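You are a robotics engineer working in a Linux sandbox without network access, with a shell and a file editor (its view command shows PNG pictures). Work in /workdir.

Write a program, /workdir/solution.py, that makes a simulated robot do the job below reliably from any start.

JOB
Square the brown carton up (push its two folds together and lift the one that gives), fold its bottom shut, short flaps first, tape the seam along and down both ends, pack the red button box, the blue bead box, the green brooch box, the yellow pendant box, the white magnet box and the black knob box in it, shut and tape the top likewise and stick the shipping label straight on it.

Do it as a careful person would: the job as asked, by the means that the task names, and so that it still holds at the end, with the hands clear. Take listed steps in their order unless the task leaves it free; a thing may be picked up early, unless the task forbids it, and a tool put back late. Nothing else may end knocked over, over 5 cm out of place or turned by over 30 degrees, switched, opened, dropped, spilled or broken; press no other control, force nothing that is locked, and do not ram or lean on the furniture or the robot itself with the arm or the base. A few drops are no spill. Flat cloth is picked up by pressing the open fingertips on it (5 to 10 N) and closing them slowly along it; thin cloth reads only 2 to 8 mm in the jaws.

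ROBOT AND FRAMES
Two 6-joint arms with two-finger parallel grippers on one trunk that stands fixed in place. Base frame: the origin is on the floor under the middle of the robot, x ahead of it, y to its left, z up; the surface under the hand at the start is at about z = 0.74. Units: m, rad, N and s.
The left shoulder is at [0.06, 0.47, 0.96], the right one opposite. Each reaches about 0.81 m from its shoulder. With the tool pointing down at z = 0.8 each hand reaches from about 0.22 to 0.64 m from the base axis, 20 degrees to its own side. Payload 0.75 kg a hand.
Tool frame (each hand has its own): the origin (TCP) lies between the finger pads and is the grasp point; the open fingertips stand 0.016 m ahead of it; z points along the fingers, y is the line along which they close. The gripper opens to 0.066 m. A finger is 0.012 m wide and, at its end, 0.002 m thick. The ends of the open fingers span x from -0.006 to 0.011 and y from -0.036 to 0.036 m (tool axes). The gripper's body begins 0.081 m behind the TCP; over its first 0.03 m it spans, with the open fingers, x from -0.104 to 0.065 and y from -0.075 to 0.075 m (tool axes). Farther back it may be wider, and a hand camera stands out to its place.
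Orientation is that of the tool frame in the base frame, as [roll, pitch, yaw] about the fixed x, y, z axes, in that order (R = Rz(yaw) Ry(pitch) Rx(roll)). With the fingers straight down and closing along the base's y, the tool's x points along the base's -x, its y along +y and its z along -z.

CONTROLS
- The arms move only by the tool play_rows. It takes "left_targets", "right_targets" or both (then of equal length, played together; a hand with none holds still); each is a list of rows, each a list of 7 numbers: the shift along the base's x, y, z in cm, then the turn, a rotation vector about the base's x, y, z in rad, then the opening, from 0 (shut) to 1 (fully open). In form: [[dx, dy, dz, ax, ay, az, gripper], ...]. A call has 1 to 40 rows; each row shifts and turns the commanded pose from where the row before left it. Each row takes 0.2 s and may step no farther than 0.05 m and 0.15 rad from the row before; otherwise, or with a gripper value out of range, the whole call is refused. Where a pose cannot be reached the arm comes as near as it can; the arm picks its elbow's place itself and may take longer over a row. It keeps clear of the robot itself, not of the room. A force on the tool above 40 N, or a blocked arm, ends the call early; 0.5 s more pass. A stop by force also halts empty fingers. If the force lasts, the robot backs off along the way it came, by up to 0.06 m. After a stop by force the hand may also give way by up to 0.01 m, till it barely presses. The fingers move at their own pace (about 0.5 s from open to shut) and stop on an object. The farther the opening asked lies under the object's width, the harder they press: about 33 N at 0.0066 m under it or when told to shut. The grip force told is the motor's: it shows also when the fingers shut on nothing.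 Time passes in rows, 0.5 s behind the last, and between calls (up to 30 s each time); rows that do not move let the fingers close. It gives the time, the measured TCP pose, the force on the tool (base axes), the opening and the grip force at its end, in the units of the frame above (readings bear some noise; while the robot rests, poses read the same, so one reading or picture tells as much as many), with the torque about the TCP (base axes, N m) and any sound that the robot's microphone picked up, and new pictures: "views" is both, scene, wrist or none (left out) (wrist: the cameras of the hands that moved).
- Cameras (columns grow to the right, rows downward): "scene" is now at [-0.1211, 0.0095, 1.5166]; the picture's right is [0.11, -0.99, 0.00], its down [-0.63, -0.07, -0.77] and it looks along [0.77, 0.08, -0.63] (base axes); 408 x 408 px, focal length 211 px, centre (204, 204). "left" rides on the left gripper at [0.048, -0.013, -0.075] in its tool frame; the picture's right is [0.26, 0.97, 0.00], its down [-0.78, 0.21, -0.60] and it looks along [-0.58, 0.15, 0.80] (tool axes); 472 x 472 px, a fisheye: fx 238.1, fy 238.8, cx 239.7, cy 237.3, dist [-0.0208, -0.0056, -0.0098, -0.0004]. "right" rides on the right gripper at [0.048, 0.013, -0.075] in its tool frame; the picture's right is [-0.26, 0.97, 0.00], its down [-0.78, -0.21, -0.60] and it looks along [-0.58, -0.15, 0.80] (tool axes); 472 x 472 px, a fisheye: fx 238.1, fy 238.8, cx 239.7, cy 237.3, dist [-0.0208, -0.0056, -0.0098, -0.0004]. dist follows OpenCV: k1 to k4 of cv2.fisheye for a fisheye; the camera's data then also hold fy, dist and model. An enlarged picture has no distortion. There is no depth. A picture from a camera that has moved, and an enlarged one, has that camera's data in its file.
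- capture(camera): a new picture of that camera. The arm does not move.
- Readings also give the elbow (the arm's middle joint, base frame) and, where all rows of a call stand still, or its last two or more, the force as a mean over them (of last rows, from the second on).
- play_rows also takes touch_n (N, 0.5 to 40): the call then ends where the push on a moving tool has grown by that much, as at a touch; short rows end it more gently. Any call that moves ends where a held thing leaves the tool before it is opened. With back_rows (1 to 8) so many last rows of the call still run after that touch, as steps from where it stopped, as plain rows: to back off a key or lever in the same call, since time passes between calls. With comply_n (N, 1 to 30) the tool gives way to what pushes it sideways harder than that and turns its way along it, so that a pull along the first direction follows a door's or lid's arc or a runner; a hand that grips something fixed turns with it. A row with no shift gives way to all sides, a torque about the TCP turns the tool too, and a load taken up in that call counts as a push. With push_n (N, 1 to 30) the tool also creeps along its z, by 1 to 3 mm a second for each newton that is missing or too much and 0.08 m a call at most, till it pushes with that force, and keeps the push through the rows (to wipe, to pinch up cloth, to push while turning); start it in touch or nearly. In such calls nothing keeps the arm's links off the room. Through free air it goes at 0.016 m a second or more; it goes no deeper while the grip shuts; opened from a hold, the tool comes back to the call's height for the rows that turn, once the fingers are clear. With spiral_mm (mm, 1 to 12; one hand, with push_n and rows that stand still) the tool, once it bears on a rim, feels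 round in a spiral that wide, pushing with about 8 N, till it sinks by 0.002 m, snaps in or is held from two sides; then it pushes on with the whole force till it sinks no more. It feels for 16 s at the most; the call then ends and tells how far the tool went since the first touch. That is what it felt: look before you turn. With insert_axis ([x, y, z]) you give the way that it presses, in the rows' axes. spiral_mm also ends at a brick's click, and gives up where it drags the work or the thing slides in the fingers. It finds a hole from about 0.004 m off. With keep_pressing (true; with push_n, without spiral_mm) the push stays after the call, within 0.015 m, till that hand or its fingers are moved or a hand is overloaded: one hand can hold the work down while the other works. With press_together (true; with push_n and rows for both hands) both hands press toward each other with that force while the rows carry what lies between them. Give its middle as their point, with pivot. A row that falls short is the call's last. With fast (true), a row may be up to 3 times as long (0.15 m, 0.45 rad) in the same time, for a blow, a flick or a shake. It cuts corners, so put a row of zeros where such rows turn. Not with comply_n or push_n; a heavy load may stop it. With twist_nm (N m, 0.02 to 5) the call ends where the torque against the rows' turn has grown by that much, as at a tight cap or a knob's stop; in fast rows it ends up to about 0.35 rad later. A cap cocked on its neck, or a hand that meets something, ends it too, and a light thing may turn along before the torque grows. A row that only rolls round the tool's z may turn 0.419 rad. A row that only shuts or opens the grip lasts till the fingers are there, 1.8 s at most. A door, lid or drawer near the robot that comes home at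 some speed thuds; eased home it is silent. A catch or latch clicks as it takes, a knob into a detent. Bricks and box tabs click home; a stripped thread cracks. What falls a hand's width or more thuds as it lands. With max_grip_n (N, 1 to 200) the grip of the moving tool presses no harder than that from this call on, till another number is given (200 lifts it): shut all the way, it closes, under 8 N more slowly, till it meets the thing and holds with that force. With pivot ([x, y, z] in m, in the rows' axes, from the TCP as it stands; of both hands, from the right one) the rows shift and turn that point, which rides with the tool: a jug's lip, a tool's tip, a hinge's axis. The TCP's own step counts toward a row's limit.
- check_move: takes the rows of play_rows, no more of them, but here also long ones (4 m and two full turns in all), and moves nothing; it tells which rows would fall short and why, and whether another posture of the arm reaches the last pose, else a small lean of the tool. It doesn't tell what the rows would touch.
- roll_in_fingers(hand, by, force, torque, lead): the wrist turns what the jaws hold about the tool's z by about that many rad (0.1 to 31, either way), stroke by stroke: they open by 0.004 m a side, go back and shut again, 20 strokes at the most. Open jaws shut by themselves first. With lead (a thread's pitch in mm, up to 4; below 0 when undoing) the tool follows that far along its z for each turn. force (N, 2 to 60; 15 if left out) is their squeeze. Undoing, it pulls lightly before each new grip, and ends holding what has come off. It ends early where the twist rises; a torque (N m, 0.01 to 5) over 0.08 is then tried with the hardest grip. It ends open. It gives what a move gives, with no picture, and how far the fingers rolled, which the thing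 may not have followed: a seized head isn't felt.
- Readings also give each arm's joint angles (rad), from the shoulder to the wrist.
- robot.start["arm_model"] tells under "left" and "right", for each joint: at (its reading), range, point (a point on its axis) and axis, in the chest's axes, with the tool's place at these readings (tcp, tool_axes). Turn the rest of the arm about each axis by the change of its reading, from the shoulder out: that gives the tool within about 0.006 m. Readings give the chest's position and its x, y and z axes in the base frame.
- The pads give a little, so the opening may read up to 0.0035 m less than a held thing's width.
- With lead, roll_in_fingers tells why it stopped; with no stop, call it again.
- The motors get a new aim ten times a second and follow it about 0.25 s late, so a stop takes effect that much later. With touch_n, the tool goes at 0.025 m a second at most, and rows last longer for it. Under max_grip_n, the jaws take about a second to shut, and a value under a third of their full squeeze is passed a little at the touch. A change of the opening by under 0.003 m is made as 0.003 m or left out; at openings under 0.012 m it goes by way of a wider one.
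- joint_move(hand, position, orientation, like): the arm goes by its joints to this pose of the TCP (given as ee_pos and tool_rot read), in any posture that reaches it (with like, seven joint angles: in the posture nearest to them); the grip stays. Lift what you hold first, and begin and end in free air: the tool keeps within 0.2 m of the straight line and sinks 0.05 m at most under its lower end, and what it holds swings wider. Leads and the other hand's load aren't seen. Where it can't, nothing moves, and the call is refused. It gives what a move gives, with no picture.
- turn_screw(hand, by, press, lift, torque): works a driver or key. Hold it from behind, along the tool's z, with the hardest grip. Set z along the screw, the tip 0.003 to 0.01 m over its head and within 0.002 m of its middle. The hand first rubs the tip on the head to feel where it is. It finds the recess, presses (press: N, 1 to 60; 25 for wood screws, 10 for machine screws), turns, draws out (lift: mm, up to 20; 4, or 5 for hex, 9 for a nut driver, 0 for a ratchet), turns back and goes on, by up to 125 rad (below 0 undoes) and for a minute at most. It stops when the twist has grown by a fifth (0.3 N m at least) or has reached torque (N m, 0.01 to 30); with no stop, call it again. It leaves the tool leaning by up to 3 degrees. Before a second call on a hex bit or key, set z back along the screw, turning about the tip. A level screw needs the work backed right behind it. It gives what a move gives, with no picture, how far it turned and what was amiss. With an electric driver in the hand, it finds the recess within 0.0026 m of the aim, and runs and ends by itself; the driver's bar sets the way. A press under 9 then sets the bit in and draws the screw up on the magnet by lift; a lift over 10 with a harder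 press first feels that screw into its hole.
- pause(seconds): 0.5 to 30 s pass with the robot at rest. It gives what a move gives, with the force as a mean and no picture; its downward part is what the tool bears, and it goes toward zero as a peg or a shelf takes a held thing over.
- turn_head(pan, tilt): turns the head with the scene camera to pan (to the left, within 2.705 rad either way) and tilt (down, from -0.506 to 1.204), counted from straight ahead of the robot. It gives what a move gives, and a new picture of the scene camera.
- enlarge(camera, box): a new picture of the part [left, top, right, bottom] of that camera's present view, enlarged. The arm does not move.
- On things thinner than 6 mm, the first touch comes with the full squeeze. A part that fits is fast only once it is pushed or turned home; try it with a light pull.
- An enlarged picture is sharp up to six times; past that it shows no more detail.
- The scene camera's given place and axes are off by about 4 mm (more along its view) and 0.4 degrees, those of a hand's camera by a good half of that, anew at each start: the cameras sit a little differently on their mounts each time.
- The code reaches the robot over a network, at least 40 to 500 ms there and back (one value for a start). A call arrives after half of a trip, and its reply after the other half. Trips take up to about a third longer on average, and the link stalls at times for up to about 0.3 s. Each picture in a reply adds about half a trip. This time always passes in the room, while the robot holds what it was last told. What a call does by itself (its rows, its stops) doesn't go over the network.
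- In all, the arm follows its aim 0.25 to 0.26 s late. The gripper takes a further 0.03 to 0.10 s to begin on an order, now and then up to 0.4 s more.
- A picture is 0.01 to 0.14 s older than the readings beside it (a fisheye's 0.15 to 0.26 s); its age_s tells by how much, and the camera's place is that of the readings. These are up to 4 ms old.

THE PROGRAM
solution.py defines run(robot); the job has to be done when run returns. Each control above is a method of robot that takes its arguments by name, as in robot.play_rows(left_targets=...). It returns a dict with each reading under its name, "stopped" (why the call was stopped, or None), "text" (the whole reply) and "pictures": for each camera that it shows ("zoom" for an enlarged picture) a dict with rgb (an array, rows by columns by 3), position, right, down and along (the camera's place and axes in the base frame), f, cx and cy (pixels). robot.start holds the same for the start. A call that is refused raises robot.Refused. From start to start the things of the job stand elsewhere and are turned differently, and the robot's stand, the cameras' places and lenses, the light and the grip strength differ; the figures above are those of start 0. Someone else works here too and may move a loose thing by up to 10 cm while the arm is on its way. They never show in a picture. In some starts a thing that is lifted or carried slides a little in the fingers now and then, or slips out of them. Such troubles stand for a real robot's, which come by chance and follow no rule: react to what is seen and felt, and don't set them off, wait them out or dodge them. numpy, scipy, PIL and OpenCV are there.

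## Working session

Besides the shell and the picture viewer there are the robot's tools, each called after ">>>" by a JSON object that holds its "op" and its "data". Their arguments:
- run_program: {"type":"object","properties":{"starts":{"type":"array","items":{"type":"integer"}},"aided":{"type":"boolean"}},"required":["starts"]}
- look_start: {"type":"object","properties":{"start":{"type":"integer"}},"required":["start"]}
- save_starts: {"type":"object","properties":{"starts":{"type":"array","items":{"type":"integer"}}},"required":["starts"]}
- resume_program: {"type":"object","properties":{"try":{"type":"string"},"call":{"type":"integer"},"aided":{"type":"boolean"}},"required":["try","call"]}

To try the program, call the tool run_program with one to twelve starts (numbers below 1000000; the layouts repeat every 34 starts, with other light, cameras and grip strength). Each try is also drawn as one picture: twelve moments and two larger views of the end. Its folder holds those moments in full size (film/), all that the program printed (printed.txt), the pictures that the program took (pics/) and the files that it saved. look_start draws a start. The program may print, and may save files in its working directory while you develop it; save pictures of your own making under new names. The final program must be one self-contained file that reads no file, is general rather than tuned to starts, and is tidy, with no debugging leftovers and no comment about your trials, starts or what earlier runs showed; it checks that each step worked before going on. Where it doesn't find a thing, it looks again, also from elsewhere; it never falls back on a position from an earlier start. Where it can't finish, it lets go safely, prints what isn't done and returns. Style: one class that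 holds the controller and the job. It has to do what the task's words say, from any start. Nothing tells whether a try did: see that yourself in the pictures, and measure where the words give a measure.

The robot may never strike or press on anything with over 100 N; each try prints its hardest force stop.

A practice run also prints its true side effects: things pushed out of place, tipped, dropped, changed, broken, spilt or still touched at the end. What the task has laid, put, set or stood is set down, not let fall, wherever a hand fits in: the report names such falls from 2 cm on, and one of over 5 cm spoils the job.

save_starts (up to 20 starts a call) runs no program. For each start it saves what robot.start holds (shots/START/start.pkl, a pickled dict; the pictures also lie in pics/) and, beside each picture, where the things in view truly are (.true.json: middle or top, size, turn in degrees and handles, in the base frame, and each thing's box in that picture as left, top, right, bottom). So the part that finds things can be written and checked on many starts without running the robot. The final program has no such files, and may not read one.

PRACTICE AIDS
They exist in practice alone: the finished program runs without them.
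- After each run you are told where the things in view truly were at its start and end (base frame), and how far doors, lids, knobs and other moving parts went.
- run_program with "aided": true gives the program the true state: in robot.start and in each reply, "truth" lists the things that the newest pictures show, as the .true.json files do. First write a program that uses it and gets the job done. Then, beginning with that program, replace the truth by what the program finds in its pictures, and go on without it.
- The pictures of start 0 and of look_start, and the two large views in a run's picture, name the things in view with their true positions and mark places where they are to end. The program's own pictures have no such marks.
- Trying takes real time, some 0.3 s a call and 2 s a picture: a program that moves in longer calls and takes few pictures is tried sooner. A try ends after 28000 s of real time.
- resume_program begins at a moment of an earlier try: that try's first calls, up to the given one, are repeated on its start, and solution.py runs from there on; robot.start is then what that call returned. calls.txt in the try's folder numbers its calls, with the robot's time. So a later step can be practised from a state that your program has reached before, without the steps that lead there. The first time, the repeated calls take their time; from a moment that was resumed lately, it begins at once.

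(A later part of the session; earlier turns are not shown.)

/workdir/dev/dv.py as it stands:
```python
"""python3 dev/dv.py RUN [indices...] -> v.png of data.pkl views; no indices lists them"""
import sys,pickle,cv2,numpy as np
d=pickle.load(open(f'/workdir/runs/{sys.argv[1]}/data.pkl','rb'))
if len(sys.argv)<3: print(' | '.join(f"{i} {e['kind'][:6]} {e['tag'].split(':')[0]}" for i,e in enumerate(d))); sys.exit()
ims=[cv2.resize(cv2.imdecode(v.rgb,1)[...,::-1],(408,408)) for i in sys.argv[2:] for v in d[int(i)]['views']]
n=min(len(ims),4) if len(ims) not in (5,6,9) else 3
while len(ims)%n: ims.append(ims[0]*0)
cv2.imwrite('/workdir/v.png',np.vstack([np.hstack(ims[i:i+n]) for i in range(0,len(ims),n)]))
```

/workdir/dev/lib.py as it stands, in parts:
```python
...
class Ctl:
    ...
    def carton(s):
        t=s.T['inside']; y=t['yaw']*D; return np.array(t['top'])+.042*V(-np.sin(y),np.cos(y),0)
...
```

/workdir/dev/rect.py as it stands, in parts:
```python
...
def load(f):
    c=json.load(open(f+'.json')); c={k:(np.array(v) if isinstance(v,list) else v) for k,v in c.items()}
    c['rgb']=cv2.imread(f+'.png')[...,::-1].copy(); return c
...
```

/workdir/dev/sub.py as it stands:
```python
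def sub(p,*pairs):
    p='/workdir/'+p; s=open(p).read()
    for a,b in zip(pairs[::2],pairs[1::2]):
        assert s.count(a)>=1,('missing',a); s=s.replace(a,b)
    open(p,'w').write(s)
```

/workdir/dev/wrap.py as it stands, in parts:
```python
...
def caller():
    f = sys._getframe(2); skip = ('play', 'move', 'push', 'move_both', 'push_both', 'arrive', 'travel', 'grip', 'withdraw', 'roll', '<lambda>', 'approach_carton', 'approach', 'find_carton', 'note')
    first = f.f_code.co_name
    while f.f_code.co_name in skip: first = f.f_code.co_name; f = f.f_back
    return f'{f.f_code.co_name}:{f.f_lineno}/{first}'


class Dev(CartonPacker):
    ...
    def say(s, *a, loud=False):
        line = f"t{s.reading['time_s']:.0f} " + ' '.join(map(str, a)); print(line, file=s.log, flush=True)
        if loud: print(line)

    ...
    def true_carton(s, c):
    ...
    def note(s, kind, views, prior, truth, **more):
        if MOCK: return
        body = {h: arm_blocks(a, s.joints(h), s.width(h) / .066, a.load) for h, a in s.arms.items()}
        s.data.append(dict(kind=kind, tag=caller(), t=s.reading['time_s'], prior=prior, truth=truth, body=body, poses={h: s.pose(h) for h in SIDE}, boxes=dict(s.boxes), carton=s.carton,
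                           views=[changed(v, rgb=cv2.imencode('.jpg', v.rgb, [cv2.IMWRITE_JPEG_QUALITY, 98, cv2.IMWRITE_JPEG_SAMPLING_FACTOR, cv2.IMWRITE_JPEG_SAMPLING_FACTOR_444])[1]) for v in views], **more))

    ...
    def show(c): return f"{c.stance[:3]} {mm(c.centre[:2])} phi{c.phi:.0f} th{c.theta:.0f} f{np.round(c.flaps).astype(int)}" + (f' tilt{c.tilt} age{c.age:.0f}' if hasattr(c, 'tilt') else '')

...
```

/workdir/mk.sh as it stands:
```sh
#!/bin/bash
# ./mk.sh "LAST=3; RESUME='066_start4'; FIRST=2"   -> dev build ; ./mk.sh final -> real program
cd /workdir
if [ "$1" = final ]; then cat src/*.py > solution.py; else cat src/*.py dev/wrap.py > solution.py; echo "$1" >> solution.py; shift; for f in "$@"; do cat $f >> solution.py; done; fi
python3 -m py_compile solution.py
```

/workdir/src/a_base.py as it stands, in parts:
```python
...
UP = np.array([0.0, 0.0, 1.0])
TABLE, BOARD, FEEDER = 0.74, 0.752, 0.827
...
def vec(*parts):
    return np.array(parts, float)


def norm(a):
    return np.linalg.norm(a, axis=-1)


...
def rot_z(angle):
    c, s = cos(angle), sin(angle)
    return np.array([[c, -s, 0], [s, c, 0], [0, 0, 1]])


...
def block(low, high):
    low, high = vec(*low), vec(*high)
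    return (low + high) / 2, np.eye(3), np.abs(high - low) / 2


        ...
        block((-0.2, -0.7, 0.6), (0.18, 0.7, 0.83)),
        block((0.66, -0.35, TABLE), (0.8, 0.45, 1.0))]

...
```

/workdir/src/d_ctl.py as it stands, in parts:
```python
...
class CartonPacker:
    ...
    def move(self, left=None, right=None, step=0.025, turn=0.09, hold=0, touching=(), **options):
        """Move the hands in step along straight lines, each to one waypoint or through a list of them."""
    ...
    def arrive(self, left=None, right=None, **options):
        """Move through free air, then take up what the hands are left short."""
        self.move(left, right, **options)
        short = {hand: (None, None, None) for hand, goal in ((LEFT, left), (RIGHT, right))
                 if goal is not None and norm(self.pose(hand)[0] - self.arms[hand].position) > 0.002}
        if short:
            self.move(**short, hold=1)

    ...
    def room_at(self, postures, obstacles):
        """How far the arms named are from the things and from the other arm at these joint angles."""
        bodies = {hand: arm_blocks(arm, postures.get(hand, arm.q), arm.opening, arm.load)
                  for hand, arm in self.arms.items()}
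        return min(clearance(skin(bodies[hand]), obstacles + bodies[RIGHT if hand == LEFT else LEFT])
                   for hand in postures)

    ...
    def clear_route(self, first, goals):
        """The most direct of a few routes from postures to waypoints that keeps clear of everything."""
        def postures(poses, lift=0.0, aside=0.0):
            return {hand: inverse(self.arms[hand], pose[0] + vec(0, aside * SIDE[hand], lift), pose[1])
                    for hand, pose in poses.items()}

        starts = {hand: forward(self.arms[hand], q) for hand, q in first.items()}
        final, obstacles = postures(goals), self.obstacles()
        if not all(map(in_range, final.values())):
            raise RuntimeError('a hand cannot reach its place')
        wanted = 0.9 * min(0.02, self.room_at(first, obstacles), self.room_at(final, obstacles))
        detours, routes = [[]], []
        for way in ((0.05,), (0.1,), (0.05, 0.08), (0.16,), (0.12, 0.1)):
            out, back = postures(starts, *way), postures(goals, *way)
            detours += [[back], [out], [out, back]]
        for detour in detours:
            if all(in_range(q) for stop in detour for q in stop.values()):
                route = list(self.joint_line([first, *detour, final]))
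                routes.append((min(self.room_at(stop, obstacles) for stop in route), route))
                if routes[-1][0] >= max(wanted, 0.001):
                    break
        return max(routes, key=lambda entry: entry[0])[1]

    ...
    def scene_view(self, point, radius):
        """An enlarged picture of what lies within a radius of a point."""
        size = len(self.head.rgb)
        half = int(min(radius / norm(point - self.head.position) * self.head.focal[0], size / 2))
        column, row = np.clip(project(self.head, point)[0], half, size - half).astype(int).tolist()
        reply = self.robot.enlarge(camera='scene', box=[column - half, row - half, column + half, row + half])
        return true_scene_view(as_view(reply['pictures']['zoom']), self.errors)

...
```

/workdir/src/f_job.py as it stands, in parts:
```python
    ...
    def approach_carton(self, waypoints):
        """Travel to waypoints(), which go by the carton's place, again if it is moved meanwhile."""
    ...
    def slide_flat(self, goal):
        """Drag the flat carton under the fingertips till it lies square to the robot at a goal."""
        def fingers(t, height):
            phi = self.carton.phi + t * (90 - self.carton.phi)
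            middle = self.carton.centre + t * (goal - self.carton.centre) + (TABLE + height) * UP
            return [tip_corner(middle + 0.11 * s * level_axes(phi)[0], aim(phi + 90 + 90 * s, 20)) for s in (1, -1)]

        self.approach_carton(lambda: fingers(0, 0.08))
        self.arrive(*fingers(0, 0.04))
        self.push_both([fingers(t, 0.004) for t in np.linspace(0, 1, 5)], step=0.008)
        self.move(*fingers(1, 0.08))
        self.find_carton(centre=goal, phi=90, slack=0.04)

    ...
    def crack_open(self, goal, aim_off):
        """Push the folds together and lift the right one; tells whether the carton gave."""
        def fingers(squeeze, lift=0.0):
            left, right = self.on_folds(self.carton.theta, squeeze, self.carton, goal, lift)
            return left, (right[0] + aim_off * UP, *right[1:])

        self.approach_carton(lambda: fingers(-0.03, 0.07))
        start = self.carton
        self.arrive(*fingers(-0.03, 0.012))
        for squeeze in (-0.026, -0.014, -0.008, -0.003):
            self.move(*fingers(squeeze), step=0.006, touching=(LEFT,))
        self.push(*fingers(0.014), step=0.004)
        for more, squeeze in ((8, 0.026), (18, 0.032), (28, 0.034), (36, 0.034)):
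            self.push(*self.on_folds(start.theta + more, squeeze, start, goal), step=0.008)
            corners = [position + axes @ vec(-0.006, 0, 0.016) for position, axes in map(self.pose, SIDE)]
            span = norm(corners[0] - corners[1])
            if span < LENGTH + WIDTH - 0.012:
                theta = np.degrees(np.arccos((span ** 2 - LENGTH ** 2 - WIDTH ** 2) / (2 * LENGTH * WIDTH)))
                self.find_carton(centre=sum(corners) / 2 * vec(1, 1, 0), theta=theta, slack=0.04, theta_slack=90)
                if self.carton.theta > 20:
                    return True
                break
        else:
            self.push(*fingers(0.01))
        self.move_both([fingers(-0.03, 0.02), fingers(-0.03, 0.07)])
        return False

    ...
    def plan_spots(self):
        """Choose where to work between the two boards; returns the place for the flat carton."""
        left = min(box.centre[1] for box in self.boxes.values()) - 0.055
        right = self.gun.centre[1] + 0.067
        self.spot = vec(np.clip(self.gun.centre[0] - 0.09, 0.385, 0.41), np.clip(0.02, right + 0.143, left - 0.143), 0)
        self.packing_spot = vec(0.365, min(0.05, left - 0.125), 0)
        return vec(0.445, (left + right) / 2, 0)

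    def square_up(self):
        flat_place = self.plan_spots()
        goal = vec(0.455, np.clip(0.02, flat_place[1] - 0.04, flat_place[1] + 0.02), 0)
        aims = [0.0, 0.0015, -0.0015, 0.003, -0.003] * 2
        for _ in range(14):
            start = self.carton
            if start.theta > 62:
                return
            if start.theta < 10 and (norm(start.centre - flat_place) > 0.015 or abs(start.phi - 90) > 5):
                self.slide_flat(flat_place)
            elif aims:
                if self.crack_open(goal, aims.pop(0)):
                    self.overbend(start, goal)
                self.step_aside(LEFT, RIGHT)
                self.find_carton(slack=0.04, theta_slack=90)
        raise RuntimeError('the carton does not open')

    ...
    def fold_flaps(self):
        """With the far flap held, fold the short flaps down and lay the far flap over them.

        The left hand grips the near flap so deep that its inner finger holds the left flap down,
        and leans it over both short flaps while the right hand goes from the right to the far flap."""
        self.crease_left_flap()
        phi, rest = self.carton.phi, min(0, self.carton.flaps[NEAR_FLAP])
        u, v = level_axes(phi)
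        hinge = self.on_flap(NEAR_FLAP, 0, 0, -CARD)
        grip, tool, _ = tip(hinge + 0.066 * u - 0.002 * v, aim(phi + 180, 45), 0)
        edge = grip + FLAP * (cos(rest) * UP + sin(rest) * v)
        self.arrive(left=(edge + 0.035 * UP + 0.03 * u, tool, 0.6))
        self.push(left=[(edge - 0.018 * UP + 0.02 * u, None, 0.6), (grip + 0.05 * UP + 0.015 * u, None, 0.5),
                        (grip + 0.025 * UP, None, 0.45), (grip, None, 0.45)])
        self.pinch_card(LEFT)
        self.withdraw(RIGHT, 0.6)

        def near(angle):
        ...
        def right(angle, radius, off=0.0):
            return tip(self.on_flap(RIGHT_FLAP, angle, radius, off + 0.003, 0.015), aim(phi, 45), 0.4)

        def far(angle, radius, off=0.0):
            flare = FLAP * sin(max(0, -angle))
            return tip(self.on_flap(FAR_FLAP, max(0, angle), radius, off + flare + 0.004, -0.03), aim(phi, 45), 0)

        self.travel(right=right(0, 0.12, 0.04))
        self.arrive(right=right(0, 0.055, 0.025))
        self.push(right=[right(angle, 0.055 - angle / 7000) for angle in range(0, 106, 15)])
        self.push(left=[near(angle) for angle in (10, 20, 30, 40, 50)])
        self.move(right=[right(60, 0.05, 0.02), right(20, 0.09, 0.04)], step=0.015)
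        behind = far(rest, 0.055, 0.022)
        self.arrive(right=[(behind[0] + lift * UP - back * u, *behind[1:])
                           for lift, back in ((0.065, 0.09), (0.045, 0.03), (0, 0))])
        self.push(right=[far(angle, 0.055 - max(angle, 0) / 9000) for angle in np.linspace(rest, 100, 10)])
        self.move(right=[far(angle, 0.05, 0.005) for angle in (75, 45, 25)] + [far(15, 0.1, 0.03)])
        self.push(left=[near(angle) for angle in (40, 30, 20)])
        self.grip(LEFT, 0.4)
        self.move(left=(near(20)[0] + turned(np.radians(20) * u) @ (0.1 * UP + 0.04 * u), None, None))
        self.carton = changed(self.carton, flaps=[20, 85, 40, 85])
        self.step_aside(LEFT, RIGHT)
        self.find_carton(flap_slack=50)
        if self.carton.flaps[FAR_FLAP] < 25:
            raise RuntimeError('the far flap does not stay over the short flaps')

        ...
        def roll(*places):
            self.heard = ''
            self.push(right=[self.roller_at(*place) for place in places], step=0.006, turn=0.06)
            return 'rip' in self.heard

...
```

View /workdir/v.png

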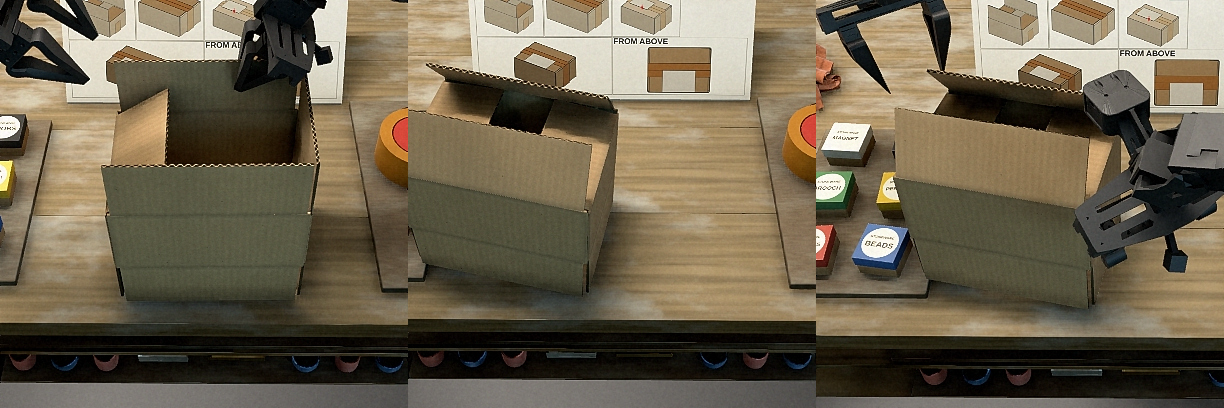

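```bash
cd /workdir && cat > dev/x1.py <<'E'
class X(Aided):
    def peek(s, *a):
        s.note('peek', [s.scene_view(s.carton.centre + .9 * UP, .24)], None, None); s.say(*a, s.show(s.true_carton(s.carton)), loud=True)
    def play(s, paths, touching=(), **k):
        t = s.reading['time_s']; n = max(map(len, paths.values()))
        if PEEK[0] < t < PEEK[1]:
            for i in range(0, n, PEEK[2]):
                super().play({h: p[i:i + PEEK[2]] for h, p in paths.items()}, touching, **k); s.peek(caller())
        else: super().play(paths, touching, **k)
E
./mk.sh "LAST=5; RESUME='067_start4'; FIRST=4; CLASS='X'; PEEK=(198,230,4)" dev/x1.py
```

```text
(no output)
```

>>> {"op": "resume_program", "data": {"try": "067_start4", "call": 102, "aided": true}}

```text
start 4: the program ran to its end; ended at 212 s after 39 calls; force stops 0; side effects: none; picture: runs/071_start4/film.png
truly, at the start (base frame, m): red button box middle [0.395, 0.397, 0.769], turned -87.0 degrees; brown carton inside top [0.423, 0.1, 0.818], turned -90.0 degrees; blue bead box middle [0.395, 0.303, 0.769], turned -94.0 degrees; green brooch box middle [0.485, 0.397, 0.769], turned -89.0 degrees; yellow pendant box middle [0.485, 0.303, 0.769], turned -87.0 degrees; white magnet box middle [0.575, 0.397, 0.769], turned -94.0 degrees; black knob box middle [0.575, 0.303, 0.769], turned -89.0 degrees; shipping label middle [0.5, -0.407, 0.827], turned -90.0 degrees; brown carton back bottom flap middle [0.379, -0.05, 0.751], turned to 0.0 degrees (shut 90.0, open 0.0); brown carton front bottom flap middle [0.379, 0.1, 0.742], turned to 0.0 degrees (shut 90.0, open 0.0); brown carton left bottom flap middle [0.383, 0.13, 0.748], turned to 0.0 degrees (shut 90.0, open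 0.0); brown carton back wall middle [0.466, -0.05, 0.751], turned to 178.0 degrees (shut 90.0, open 0.0); brown carton left wall middle [0.465, 0.13, 0.748], turned to 2.0 degrees (shut 90.0, open 0.0); brown carton back top flap middle [0.552, -0.05, 0.751], turned to 0.0 degrees (shut 90.0, open 0.0); brown carton front top flap middle [0.552, 0.1, 0.742], turned to 0.0 degrees (shut 90.0, open 0.0); brown carton left top flap middle [0.548, 0.13, 0.748], turned to 0.0 degrees (shut 90.0, open 0.0)
truly, at the end (base frame, m): brown carton middle [0.333, 0.166, 0.87], turned -96.0 degrees; red button box middle [0.395, 0.397, 0.769], turned -87.0 degrees; brown carton inside top [0.409, 0.155, 0.912], turned -96.0 degrees; blue bead box middle [0.395, 0.304, 0.769], turned -95.0 degrees; green brooch box middle [0.485, 0.397, 0.769], turned -89.0 degrees; yellow pendant box middle [0.485, 0.303, 0.769], turned -87.0 degrees; white magnet box middle [0.575, 0.397, 0.769], turned -94.0 degrees; black knob box middle [0.575, 0.303, 0.769], turned -89.0 degrees; shipping label middle [0.5, -0.409, 0.827], turned -90.0 degrees; brown carton left bottom flap middle [0.417, 0.224, 0.921], turned to 86.3 degrees (shut 90.0, open 0.0); brown carton left wall middle [0.421, 0.265, 0.876], turned to 90.6 degrees (shut 90.0, open 0.0); brown carton front bottom flap middle [0.347, 0.159, 0.953], turned to 22.1 degrees (shut 90.0, open 0.0); brown carton back bottom flap middle [0.464, 0.15, 0.95], turned to 35.2 degrees (shut 90.0, open 0.0); brown carton left top flap middle [0.421, 0.27, 0.794], turned to 0.0 degrees (shut 90.0, open 0.0); brown carton back wall middle [0.486, 0.152, 0.87], turned to 89.4 degrees (shut 90.0, open 0.0); brown carton right bottom flap middle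 [0.402, 0.088, 0.914], turned to 84.3 degrees (shut 90.0, open 0.0)
truly, parts that move: brown carton back bottom flap turns from 90 (shut) to 0 (open) degrees: 0 at the start, -0.1 to 79.9 on the way, 35.2 at the end; brown carton front bottom flap turns from 90 (shut) to 0 (open) degrees: 0 at the start, 0 to 51.7 on the way, 22.1 at the end; brown carton left bottom flap turns from 90 (shut) to 0 (open) degrees: 0 at the start, 0 to 107.3 on the way, 86.3 at the end; brown carton back wall turns from 90 (shut) to 0 (open) degrees: 178 at the start, 87.5 to 178 on the way, 89.4 at the end; brown carton left wall turns from 90 (shut) to 0 (open) degrees: 2 at the start, 2 to 92.5 on the way, 90.6 at the end; brown carton back top flap turns from 90 (shut) to 0 (open) degrees: 0 at the start, 0 to 0.1 on the way, 0.1 at the end; brown carton front top flap turns from 90 (shut) to 0 (open) degrees: 0 at the start, -3.9 to 1.5 on the way, -3.9 at the end; brown carton left top flap turns from 90 (shut) to 0 (open) degrees: 0 at the start, 0 to 0 on the way, 0 at the end
t201 fold_flaps:854/move inv [392   6] phi84 th92 f[52 92 40 89] tilt[1 1 1] age0
t202 fold_flaps:854/move inv [392   6] phi84 th92 f[52 92 40 89] tilt[1 1 1] age0
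t204 fold_flaps:855/push inv [394   5] phi85 th91 f[31 87 39 86] tilt[1 1 1] age0
t205 fold_flaps:855/push inv [394   5] phi85 th90 f[22 86 37 85] tilt[1 1 1] age0
t206 fold_flaps:856/grip inv [404   4] phi84 th91 f[22 88 37 84] tilt[1 1 1] age0
t208 fold_flaps:857/move inv [433  45] phi86 th91 f[18 87 37 84] tilt[ 6  9 60] age0
t209 fold_flaps:857/move inv [427  65] phi84 th91 f[20 87 36 84] tilt[  4  27 100] age0
t210 step_aside:608/travel inv [409 157] phi84 th91 f[22 86 35 84] tilt[ 1  3 13] age0
t212 step_aside:608/travel inv [409 157] phi84 th91 f[22 86 35 84] tilt[ 1  4 13] age0
t212 END inv [409 157] phi84 th91 f[22 86 35 84] tilt[ 1  4 13] age0 real 85
```

```bash
cd /workdir && python3 dev/dv.py 071_start4 3 4 5 6
```

```text
(no output)
```

View /workdir/v.png

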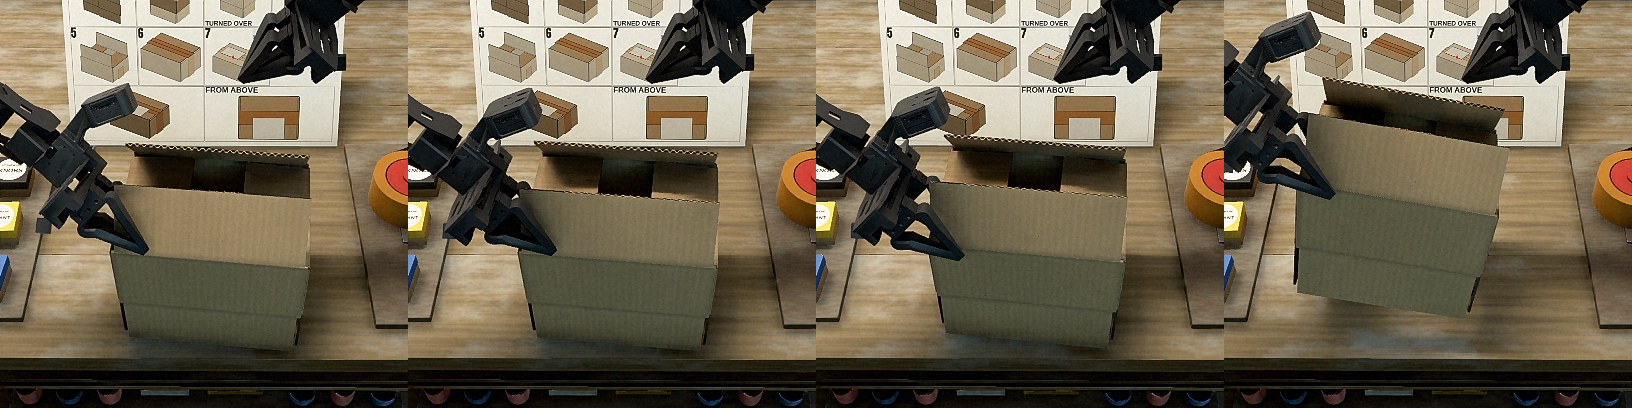

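```bash
cd /workdir && python3 - <<'E'
import sys; sys.path.insert(0,'dev')
from sub import sub
sub('src/f_job.py', """        self.move(right=[far(angle, 0.05, 0.005) for angle in (75, 45, 25)] + [far(15, 0.1, 0.03)])
""","", """(0.1 * UP + 0.04 * u), None, None))
""","""(0.1 * UP + 0.04 * u), None, None))
        self.move(right=[far(angle, 0.05, 0.005) for angle in (75, 45, 25)] + [far(15, 0.1, 0.03)])
""","off + flare + 0.004, -0.03)","off + flare + 0.004, -0.048)", "hinge + 0.066 * u - 0.002 * v,", "hinge + 0.066 * u + 0.002 * (UP - v),",
"right(angle, 0.055 - angle / 7000)", "right(angle, 0.055 - min(angle, 75) / 4400)",
"""from the right to the far flap.\"\"\"""", """from the right to the far flap.
        The right hand then holds the carton down, as it may cling to the left hand's finger.\"\"\"""")
E
./mk.sh "RESUME='067_start4'; FIRST=4"
```

```text
(no output)
```

>>> {"op": "resume_program", "data": {"try": "067_start4", "call": 102, "aided": true}}

```text
start 4: the program ran to its end; ended at 753 s after 330 calls; force stops 0; side effects: none; picture: runs/072_start4/film.png
truly, at the start (base frame, m): red button box middle [0.395, 0.397, 0.769], turned -87.0 degrees; brown carton inside top [0.423, 0.1, 0.818], turned -90.0 degrees; blue bead box middle [0.395, 0.303, 0.769], turned -94.0 degrees; green brooch box middle [0.485, 0.397, 0.769], turned -89.0 degrees; yellow pendant box middle [0.485, 0.303, 0.769], turned -87.0 degrees; white magnet box middle [0.575, 0.397, 0.769], turned -94.0 degrees; black knob box middle [0.575, 0.303, 0.769], turned -89.0 degrees; shipping label middle [0.5, -0.407, 0.827], turned -90.0 degrees; brown carton back bottom flap middle [0.379, -0.05, 0.751], turned to 0.0 degrees (shut 90.0, open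 0.0); brown carton front bottom flap middle [0.379, 0.1, 0.742], turned to 0.0 degrees (shut 90.0, open 0.0); brown carton left bottom flap middle [0.383, 0.13, 0.748], turned to 0.0 degrees (shut 90.0, open 0.0); brown carton back wall middle [0.466, -0.05, 0.751], turned to 178.0 degrees (shut 90.0, open 0.0); brown carton left wall middle [0.465, 0.13, 0.748], turned to 2.0 degrees (shut 90.0, open 0.0); brown carton back top flap middle [0.552, -0.05, 0.751], turned to 0.0 degrees (shut 90.0, open 0.0); brown carton front top flap middle [0.552, 0.1, 0.742], turned to 0.0 degrees (shut 90.0, open 0.0); brown carton left top flap middle [0.548, 0.13, 0.748], turned to 0.0 degrees (shut 90.0, open 0.0)
truly, at the end (base frame, m): brown carton middle [0.459, 0.083, 0.79], turned -28.0 degrees; black knob box middle [0.407, -0.016, 0.76], turned -118.0 degrees; shipping label middle [0.419, -0.016, 0.84], turned -122.0 degrees; red tape gun middle [0.502, -0.276, 0.781], turned -3.0 degrees; brown carton back top flap middle [0.407, -0.021, 0.838], turned to 90.3 degrees (shut 90.0, open 0.0); order board middle [0.485, 0.35, 0.746], turned -90.0 degrees; brown carton left top flap middle [0.364, 0.047, 0.834], turned to 90.0 degrees (shut 90.0, open 0.0); brown carton back wall middle [0.389, -0.054, 0.79], turned to 91.3 degrees (shut 90.0, open 0.0); brown carton front top flap middle [0.441, 0.049, 0.838], turned to 90.3 degrees (shut 90.0, open 0.0); tape board middle [0.504, -0.337, 0.746], turned -90.0 degrees; brown carton right top flap middle [0.484, -0.019, 0.834], turned to 90.0 degrees (shut 90.0, open 0.0); label feeder middle [0.526, -0.409, 0.789], turned -90.0 degrees; brown carton left wall middle [0.33, 0.065, 0.79], turned to 88.7 degrees (shut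 90.0, open 0.0); brown carton right wall middle [0.518, -0.036, 0.79], turned to 88.7 degrees (shut 90.0, open 0.0)
truly, parts that move: brown carton back bottom flap turns from 90 (shut) to 0 (open) degrees: 0 at the start, -0.1 to 90.3 on the way, 90 at the end; brown carton front bottom flap turns from 90 (shut) to 0 (open) degrees: 0 at the start, 0 to 90.3 on the way, 90 at the end; brown carton left bottom flap turns from 90 (shut) to 0 (open) degrees: 0 at the start, 0 to 107.3 on the way, 89.7 at the end; brown carton back wall turns from 90 (shut) to 0 (open) degrees: 178 at the start, 87.6 to 178 on the way, 91.3 at the end; brown carton left wall turns from 90 (shut) to 0 (open) degrees: 2 at the start, 2 to 92.4 on the way, 88.7 at the end; brown carton back top flap turns from 90 (shut) to 0 (open) degrees: 0 at the start, -70.7 to 90.3 on the way, 90.3 at the end; brown carton front top flap turns from 90 (shut) to 0 (open) degrees: 0 at the start, -69.3 to 90.3 on the way, 90.3 at the end; brown carton left top flap turns from 90 (shut) to 0 (open) degrees: 0 at the start, 0 to 105.1 on the way, 90 at the end
t240 MOVED fetch_gun:919/fetch_gun [  1 -15   0]
t752 LABEL [-10 -29  -2] -3.7197727422405933 0
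t752 END upr [424  14] phi152 th91 f[90 90 90 90] tilt[1 1 1] age0 real 1187
```

```bash
cd /workdir && cat > dev/lg.py <<'E'
"""python3 dev/lg.py RUN [t0 t1]: odd lines only, or all lines in a time span"""
import sys,re,numpy as np
for l in open(f'/workdir/runs/{sys.argv[1]}/log.txt'):
    t=int(l.split()[0][1:]); l=re.sub(r'\[ +','[',re.sub(r' +',' ',l.rstrip()))
    if len(sys.argv)>2:
        if int(sys.argv[2])<=t<=int(sys.argv[3]): print(l[:170])
        continue
    nums=lambda k:[np.linalg.norm([float(x) for x in m.split()]) for m in re.findall(k+r'\[([-\d ]+)\]',l)] or [0]
    free=not re.search('/(push|roll|grip)',l)
    if max(nums(' F'))>(19 if free else 26) or max(nums(' e'))>(9 if free else 31 if 'roll' in l else 21) or max(nums('off '))>14 or re.search('STOP|FAIL|MOVED|LABEL|END|RETRY|thud',l): print(l[:170])
E
python3 dev/lg.py 072_start4
```

```text
t240 LOOK red tape gun [506 -278 781] -2 off [2 -18 0]
t240 MOVED fetch_gun:919/fetch_gun [1 -15 0]
t420 pack_box:1106/move l[398 15 969] e[0 -3 9] F[0 2 -4] w58.5
t504 LOOK pack_box:1099/approach_carton upr [339 20] phi90 th91 f[-34 0 -24 0] tilt[1 1 1] age0 off [-26 -26]
t724 stick_label:1154/withdraw r[348 1 860] e[3 2 10] F[2 3 12] w11.5
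t752 LABEL [-10 -29 -2] -3.7197727422405933 0
t752 END upr [424 14] phi152 th91 f[90 90 90 90] tilt[1 1 1] age0 real 1187
```

View /workdir/runs/072_start4/film.png

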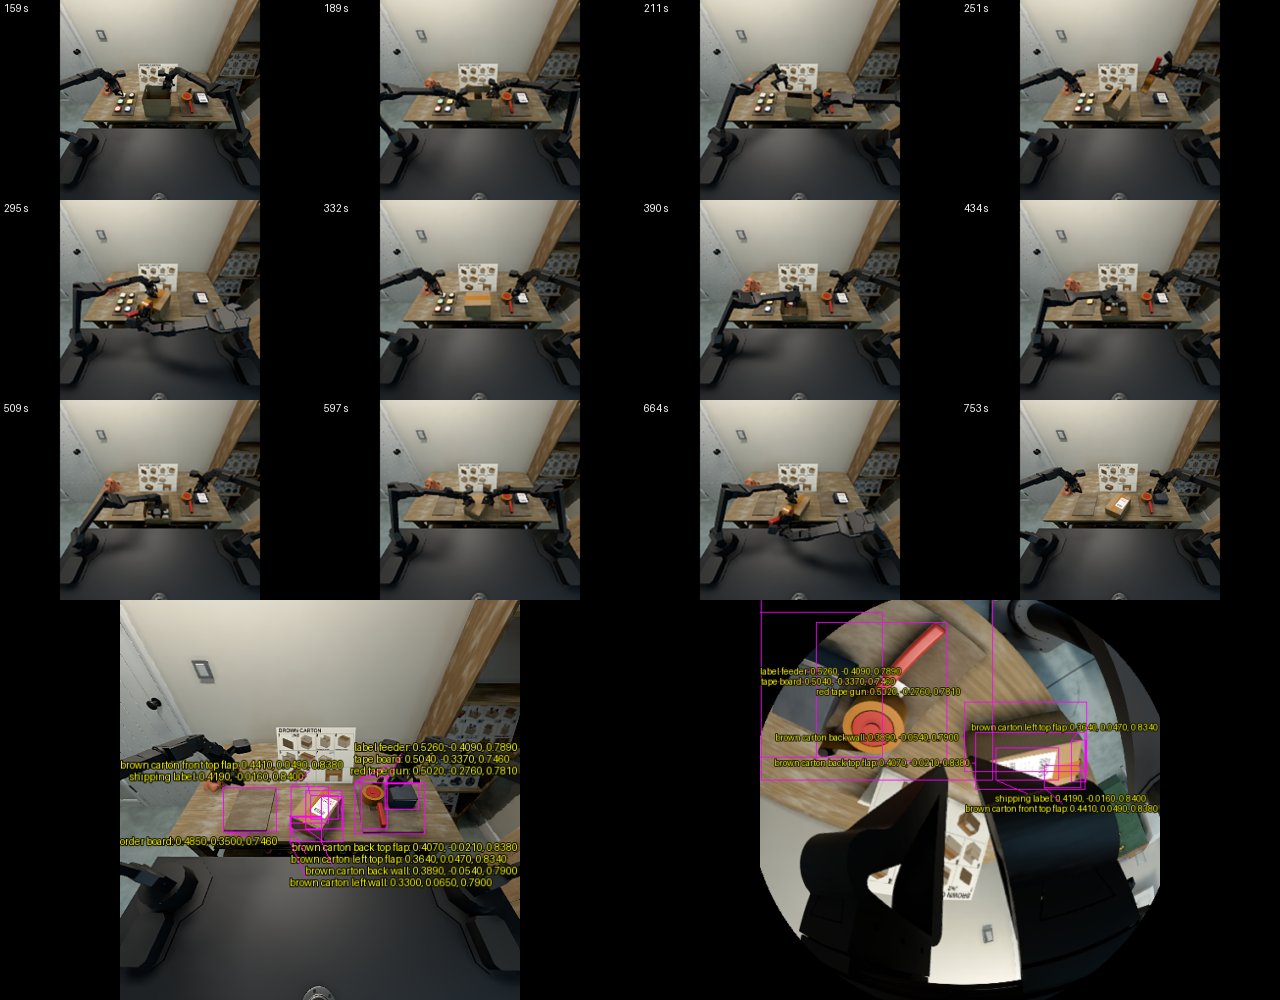

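```bash
cd /workdir; grep "pack_box:110[0-6]\|LOOK pack\|pick_box:107[5-9]" runs/072_start4/log.txt | sed 's/  */ /g; s/pack_box://; s/tilt.*off/off/' | cut -c1-100 | head -60
```

```text
t383 pick_box:1078/move l[398 399 900] e[2 2 1] F[-1 -1 -5] w50.3
t388 LOOK 1099/approach_carton upr [366 47] phi89 th91 f[-34 0 -33 0] off [0 0]
t389 1100/arrive l[402 92 866] e[2 2 0] F[ 2 -2 3] w50.3
t390 1100/arrive l[400 87 866] e[ 0 -2 0] F[-5 10 0] w50.3
t392 1101/push l[404 103 786] e[2 1 0] F[ 2 -3 1] w50.3
t394 1104/grip l[404 104 784] e[ 1 2 -2] F[ 2 -3 1] w58.5
t396 1106/move l[403 74 966] e[3 0 5] F[-1 2 -4] w58.1
t407 pick_box:1078/move l[398 302 900] e[ 2 -1 1] F[ 0 0 -5] w50.3
t411 LOOK 1099/approach_carton upr [366 47] phi89 th91 f[-34 0 -33 0] off [0 0]
t413 1100/arrive l[399 4 866] e[2 1 0] F[ 1 -2 1] w50.3
t414 1100/arrive l[396 4 861] e[-2 1 -4] F[ 4 -6 -1] w50.3
t416 1101/push l[401 -14 791] e[ 0 -4 5] F[-5 8 2] w50.3
t417 1104/grip l[401 -15 792] e[ 1 -5 6] F[-2 4 2] w58.5
t420 1106/move l[398 15 969] e[ 0 -3 9] F[ 0 2 -4] w58.5
t429 pick_box:1078/move l[487 399 902] e[0 1 2] F[-1 0 -6] w50.3
t433 LOOK 1099/approach_carton upr [366 47] phi89 th91 f[-34 0 -33 0] off [0 0]
t434 1100/arrive l[399 46 860] e[0 0 2] F[ 2 -2 2] w50.3
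t436 1101/push l[401 48 777] e[ 0 2 -1] F[0 1 2] w50.3
t438 1104/grip l[402 48 777] e[ 0 2 -1] F[-1 3 3] w58.5
t440 1106/move l[395 47 957] e[-4 1 4] F[ 0 1 -4] w58.5
t451 pick_box:1078/move l[487 305 901] e[2 1 0] F[-1 0 -5] w50.3
t455 LOOK 1099/approach_carton upr [366 47] phi89 th91 f[-34 0 -33 0] off [0 0]
t457 1100/arrive l[334 92 863] e[ 0 1 -2] F[-9 12 -1] w50.3
t458 1100/arrive l[335 90 867] e[1 0 2] F[ 8 -10 -2] w50.3
t460 1101/push l[329 105 787] e[-2 1 1] F[ 4 -5 14] w50.3
t461 1104/grip l[330 106 782] e[-1 2 -4] F[ 1 -2 3] w58.5
t464 1106/move l[333 76 957] e[ 0 0 -3] F[ 0 1 -4] w58.5
t476 pick_box:1078/move l[579 399 903] e[3 2 4] F[-1 0 -5] w50.3
t482 LOOK 1099/approach_carton upr [366 47] phi89 th91 f[-34 0 -33 0] off [0 0]
t484 1100/arrive l[332 5 864] e[ 1 0 -1] F[ 2 -2 2] w50.3
t486 1101/push l[328 -9 787] e[-1 -1 1] F[-6 8 2] w50.3
t487 1104/grip l[328 -10 787] e[-1 -2 1] F[-6 9 2] w58.5
t490 1106/move l[333 18 967] e[ 1 -2 6] F[-2 2 -4] w58.5
t500 pick_box:1078/move l[572 309 903] e[-2 5 4] F[-2 1 -5] w50.3
t504 LOOK 1099/approach_carton upr [339 20] phi90 th91 f[-34 0 -24 0] off [-26 -26]
t505 LOOK 1099/approach_carton upr [339 20] phi90 th91 f[-34 0 -24 0] off [0 0]
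t506 1100/arrive l[311 18 860] e[ 5 -2 2] F[-7 10 -1] w50.3
t507 1100/arrive l[305 19 859] e[-2 -1 1] F[ 7 -12 -3] w50.3
t509 1101/push l[303 23 786] e[0 3 8] F[ 0 1 12] w50.7
t511 1104/grip l[303 22 782] e[0 2 4] F[ 2 -4 6] w58.5
t513 1106/move l[306 24 955] e[0 4 2] F[ 0 3 -5] w58.5
```

```bash
cd /workdir && stat -c '%y %n' runs/066_start*/state0.pkl runs/066_start*/data.pkl | cut -c12-19,36-; python3 - <<'E'
import json,numpy as np
for s in range(20):
    T={t['name']:t for c in ('scene','left','right') for t in json.load(open(f'/workdir/shots/{s}/pics/000_{c}.true.json'))['things']}
    B=np.array([t['centre'] for n,t in T.items() if n.endswith('box')]); l=T['shipping label']['centre']
    g=T['red tape gun']['centre'] if 'red tape gun' in T else [l[0],l[1]+.146]
    ob=T.get('order board'); print(s,'gun',np.round(g[:2],3),'boxes x',B[:,0].min(),B[:,0].max(),'ymin',B[:,1].min(),'gap',round(B[:,1].min()-.055-g[1]-.067,3), ob and (ob['centre'][:2],ob['size'][:2],ob['yaw']))
E
```

```text
21:33:53 runs/066_start0/state0.pkl
21:33:53 runs/066_start4/state0.pkl
21:37:53 runs/066_start0/data.pkl
21:37:20 runs/066_start4/data.pkl
0 gun [ 0.49  -0.173] boxes x 0.393 0.581 ymin 0.381 gap 0.432 ([0.487, 0.436], [0.2, 0.28], -85.0)
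1 gun [ 0.445 -0.323] boxes x 0.373 0.468 ymin 0.277 gap 0.478 ([0.421, 0.367], [0.2, 0.28], 180.0)
2 gun [ 0.413 -0.325] boxes x 0.307 0.488 ymin 0.239 gap 0.442 None
3 gun [ 0.435 -0.303] boxes x 0.345 0.529 ymin 0.235 gap 0.416 None
4 gun [ 0.5   -0.261] boxes x 0.395 0.575 ymin 0.303 gap 0.442 None
5 gun [ 0.428 -0.327] boxes x 0.345 0.527 ymin 0.253 gap 0.458 None
6 gun [ 0.483 -0.289] boxes x 0.396 0.583 ymin 0.244 gap 0.411 ([0.489, 0.299], [0.2, 0.28], -85.0)
7 gun [ 0.449 -0.321] boxes x 0.33 0.51 ymin 0.231 gap 0.43 None
8 gun [ 0.5   -0.311] boxes x 0.399 0.581 ymin 0.251 gap 0.44 ([0.49, 0.3], [0.2, 0.28], -92.0)
9 gun [ 0.431 -0.33 ] boxes x 0.345 0.525 ymin 0.253 gap 0.461 None
10 gun [ 0.449 -0.268] boxes x 0.337 0.52 ymin 0.274 gap 0.42 None
11 gun [ 0.45 -0.33] boxes x 0.345 0.451 ymin 0.254 gap 0.462 None
12 gun [ 0.5   -0.261] boxes x 0.361 0.466 ymin 0.36 gap 0.499 None
13 gun [ 0.396 -0.329] boxes x 0.294 0.391 ymin 0.295 gap 0.502 None
14 gun [ 0.466 -0.321] boxes x 0.305 0.491 ymin 0.245 gap 0.444 ([0.398, 0.298], [0.2, 0.28], 94.0)
15 gun [ 0.479 -0.229] boxes x 0.373 0.468 ymin 0.4 gap 0.507 ([0.42, 0.49], [0.2, 0.28], -1.0)
16 gun [ 0.477 -0.26 ] boxes x 0.384 0.567 ymin 0.295 gap 0.433 ([0.475, 0.345], [0.2, 0.28], -88.0)
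17 gun [ 0.428 -0.215] boxes x 0.359 0.539 ymin 0.329 gap 0.422 None
18 gun [ 0.449 -0.379] boxes x 0.357 0.538 ymin 0.208 gap 0.465 None
19 gun [ 0.435 -0.195] boxes x 0.351 0.54 ymin 0.337 gap 0.41 None
```

```bash
cd /workdir && python3 - <<'E'
import sys; sys.path.insert(0,'dev')
from sub import sub
sub('src/f_job.py', "right = self.gun.centre[1] + 0.067", "right = (self.gun.centre + rot_z(self.gun.phi) @ vec(-0.075, 0.067, 0))[1]",
"return vec(0.445, (left + right) / 2, 0)", "return vec(max(0.35, self.gun.centre[0] - 0.078), (left + right) / 2, 0)",
"returns the place for the flat carton.", "returns a place for the flat carton, short of the tape roll.",
"[fingers(t, 0.004) for t in np.linspace(0, 1, 5)]", "[fingers(t, 0.007) for t in np.linspace(0, 1.08, 5)]",
"        self.approach_carton(lambda: fingers(-0.03, 0.07))", "        self.approach_carton(lambda: fingers(-0.024, 0.07))",
"self.arrive(*fingers(-0.03, 0.012))", "self.arrive(*fingers(-0.024, 0.016))", "(-0.026, -0.014, -0.008, -0.003)", "(-0.021, -0.014, -0.008, -0.003)",
"[fingers(-0.03, 0.02), fingers(-0.03, 0.07)]", "[fingers(-0.024, 0.02), fingers(-0.024, 0.07)]",
"(norm(start.centre - flat_place) > 0.015 or abs(start.phi - 90) > 5)", "(norm((start.centre - flat_place) * (0.6, 1, 0)) > 0.009 or abs(start.phi - 90) > 4)")
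sub('src/a_base.py', "block((0.66, -0.35, TABLE), (0.8, 0.45, 1.0))", "block((0.68, -0.3, TABLE), (0.8, 0.35, 1.0))")
sub('src/d_ctl.py', """                routes.append((min(self.room_at(stop, obstacles) for stop in route), route))
                if routes[-1][0] >= max(wanted, 0.001):
                    break
        return max(routes, key=lambda entry: entry[0])[1]""", """                rooms = np.minimum([self.room_at(stop, obstacles) for stop in route], 0.025)
                if rooms.min() >= max(wanted, 0.012):
                    return route
                routes.append((((0.025 - rooms) ** 2).sum(), route))
        return min(routes, key=lambda entry: entry[0])[1]""", "0.9 * min(0.02, self", "0.9 * min(0.025, self")
E
./mk.sh "" && timeout 500 python3 dev/mock2.py 19 6 13 0 15 18
```

```text
19 637 s 372 calls 91 pics; 6 628 s 373 calls 92 pics; 13 636 s 373 calls 92 pics; 0 626 s 365 calls 89 pics; 15 637 s 373 calls 92 pics; 18 641 s 375 calls 92 pics; 
park:614/travel -reach right 13:-0.603 19:-0.596 0:-0.589 15:-0.584 (4)
slide_flat:676/push_both things right 19:0.007 (1)
overbend:726/push_both things left 6:0.008 19:0.011 (2)
fetch_gun:922/arrive things right 19:0.011 6:0.011 18:0.011 0:0.011 13:0.011 (6)
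fetch_gun:923/grip things right 19:0.011 0:0.011 18:0.011 6:0.011 13:0.011 (6)
hold_top:970/push arms 18:0.010 15:0.010 13:0.010 0:0.010 6:0.010 (6)
lay_tape:998/arrive arms 18:0.014 15:0.014 19:0.014 13:0.014 0:0.014 (6)
lay_tape:999/roll arms 13:0.011 15:0.011 19:0.011 0:0.011 18:0.011 (6)
lay_tape:1000/roll arms 13:0.010 0:0.010 15:0.010 6:0.010 19:0.010 (6)
return_gun:947/withdraw things right 0:0.006 19:0.006 6:0.006 13:0.006 18:0.006 (6)
lay_tape:993/roll q5 right 18:0.133 19:0.142 13:0.142 15:0.146 6:0.163 (6)
lay_tape:994/move q5 right 18:0.186 19:0.196 13:0.196 15:0.200 6:0.215 (6)
pick_box:1072/approach travel left 18:0.001 6:0.006 (2)
stick_label:1155/withdraw things right 0:0.012 (1)
stick_label:1156/move things right 0:0.012 (1)
fetch_gun:920/approach q5 right 18:0.105 (1)
fetch_gun:921/arrive q5 right 18:0.134 (1)
fetch_gun:922/arrive q5 right 18:0.157 (1)
fetch_gun:923/grip q5 right 18:0.245 (1)
fetch_gun:929/travel q5 right 18:0.090 (1)
return_gun:944/travel q5 right 18:0.112 (1)
return_gun:947/withdraw q5 right 18:0.128 (1)
shift_carton:879/approach_carton q5 right 18:0.192 (1)
pack_box:1100/approach_carton -reach left 18:-0.591 (1)
pack_box:1101/arrive -reach left 18:-0.585 (1)
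pick_box:1072/approach -reach left 18:-0.591 (1)
```

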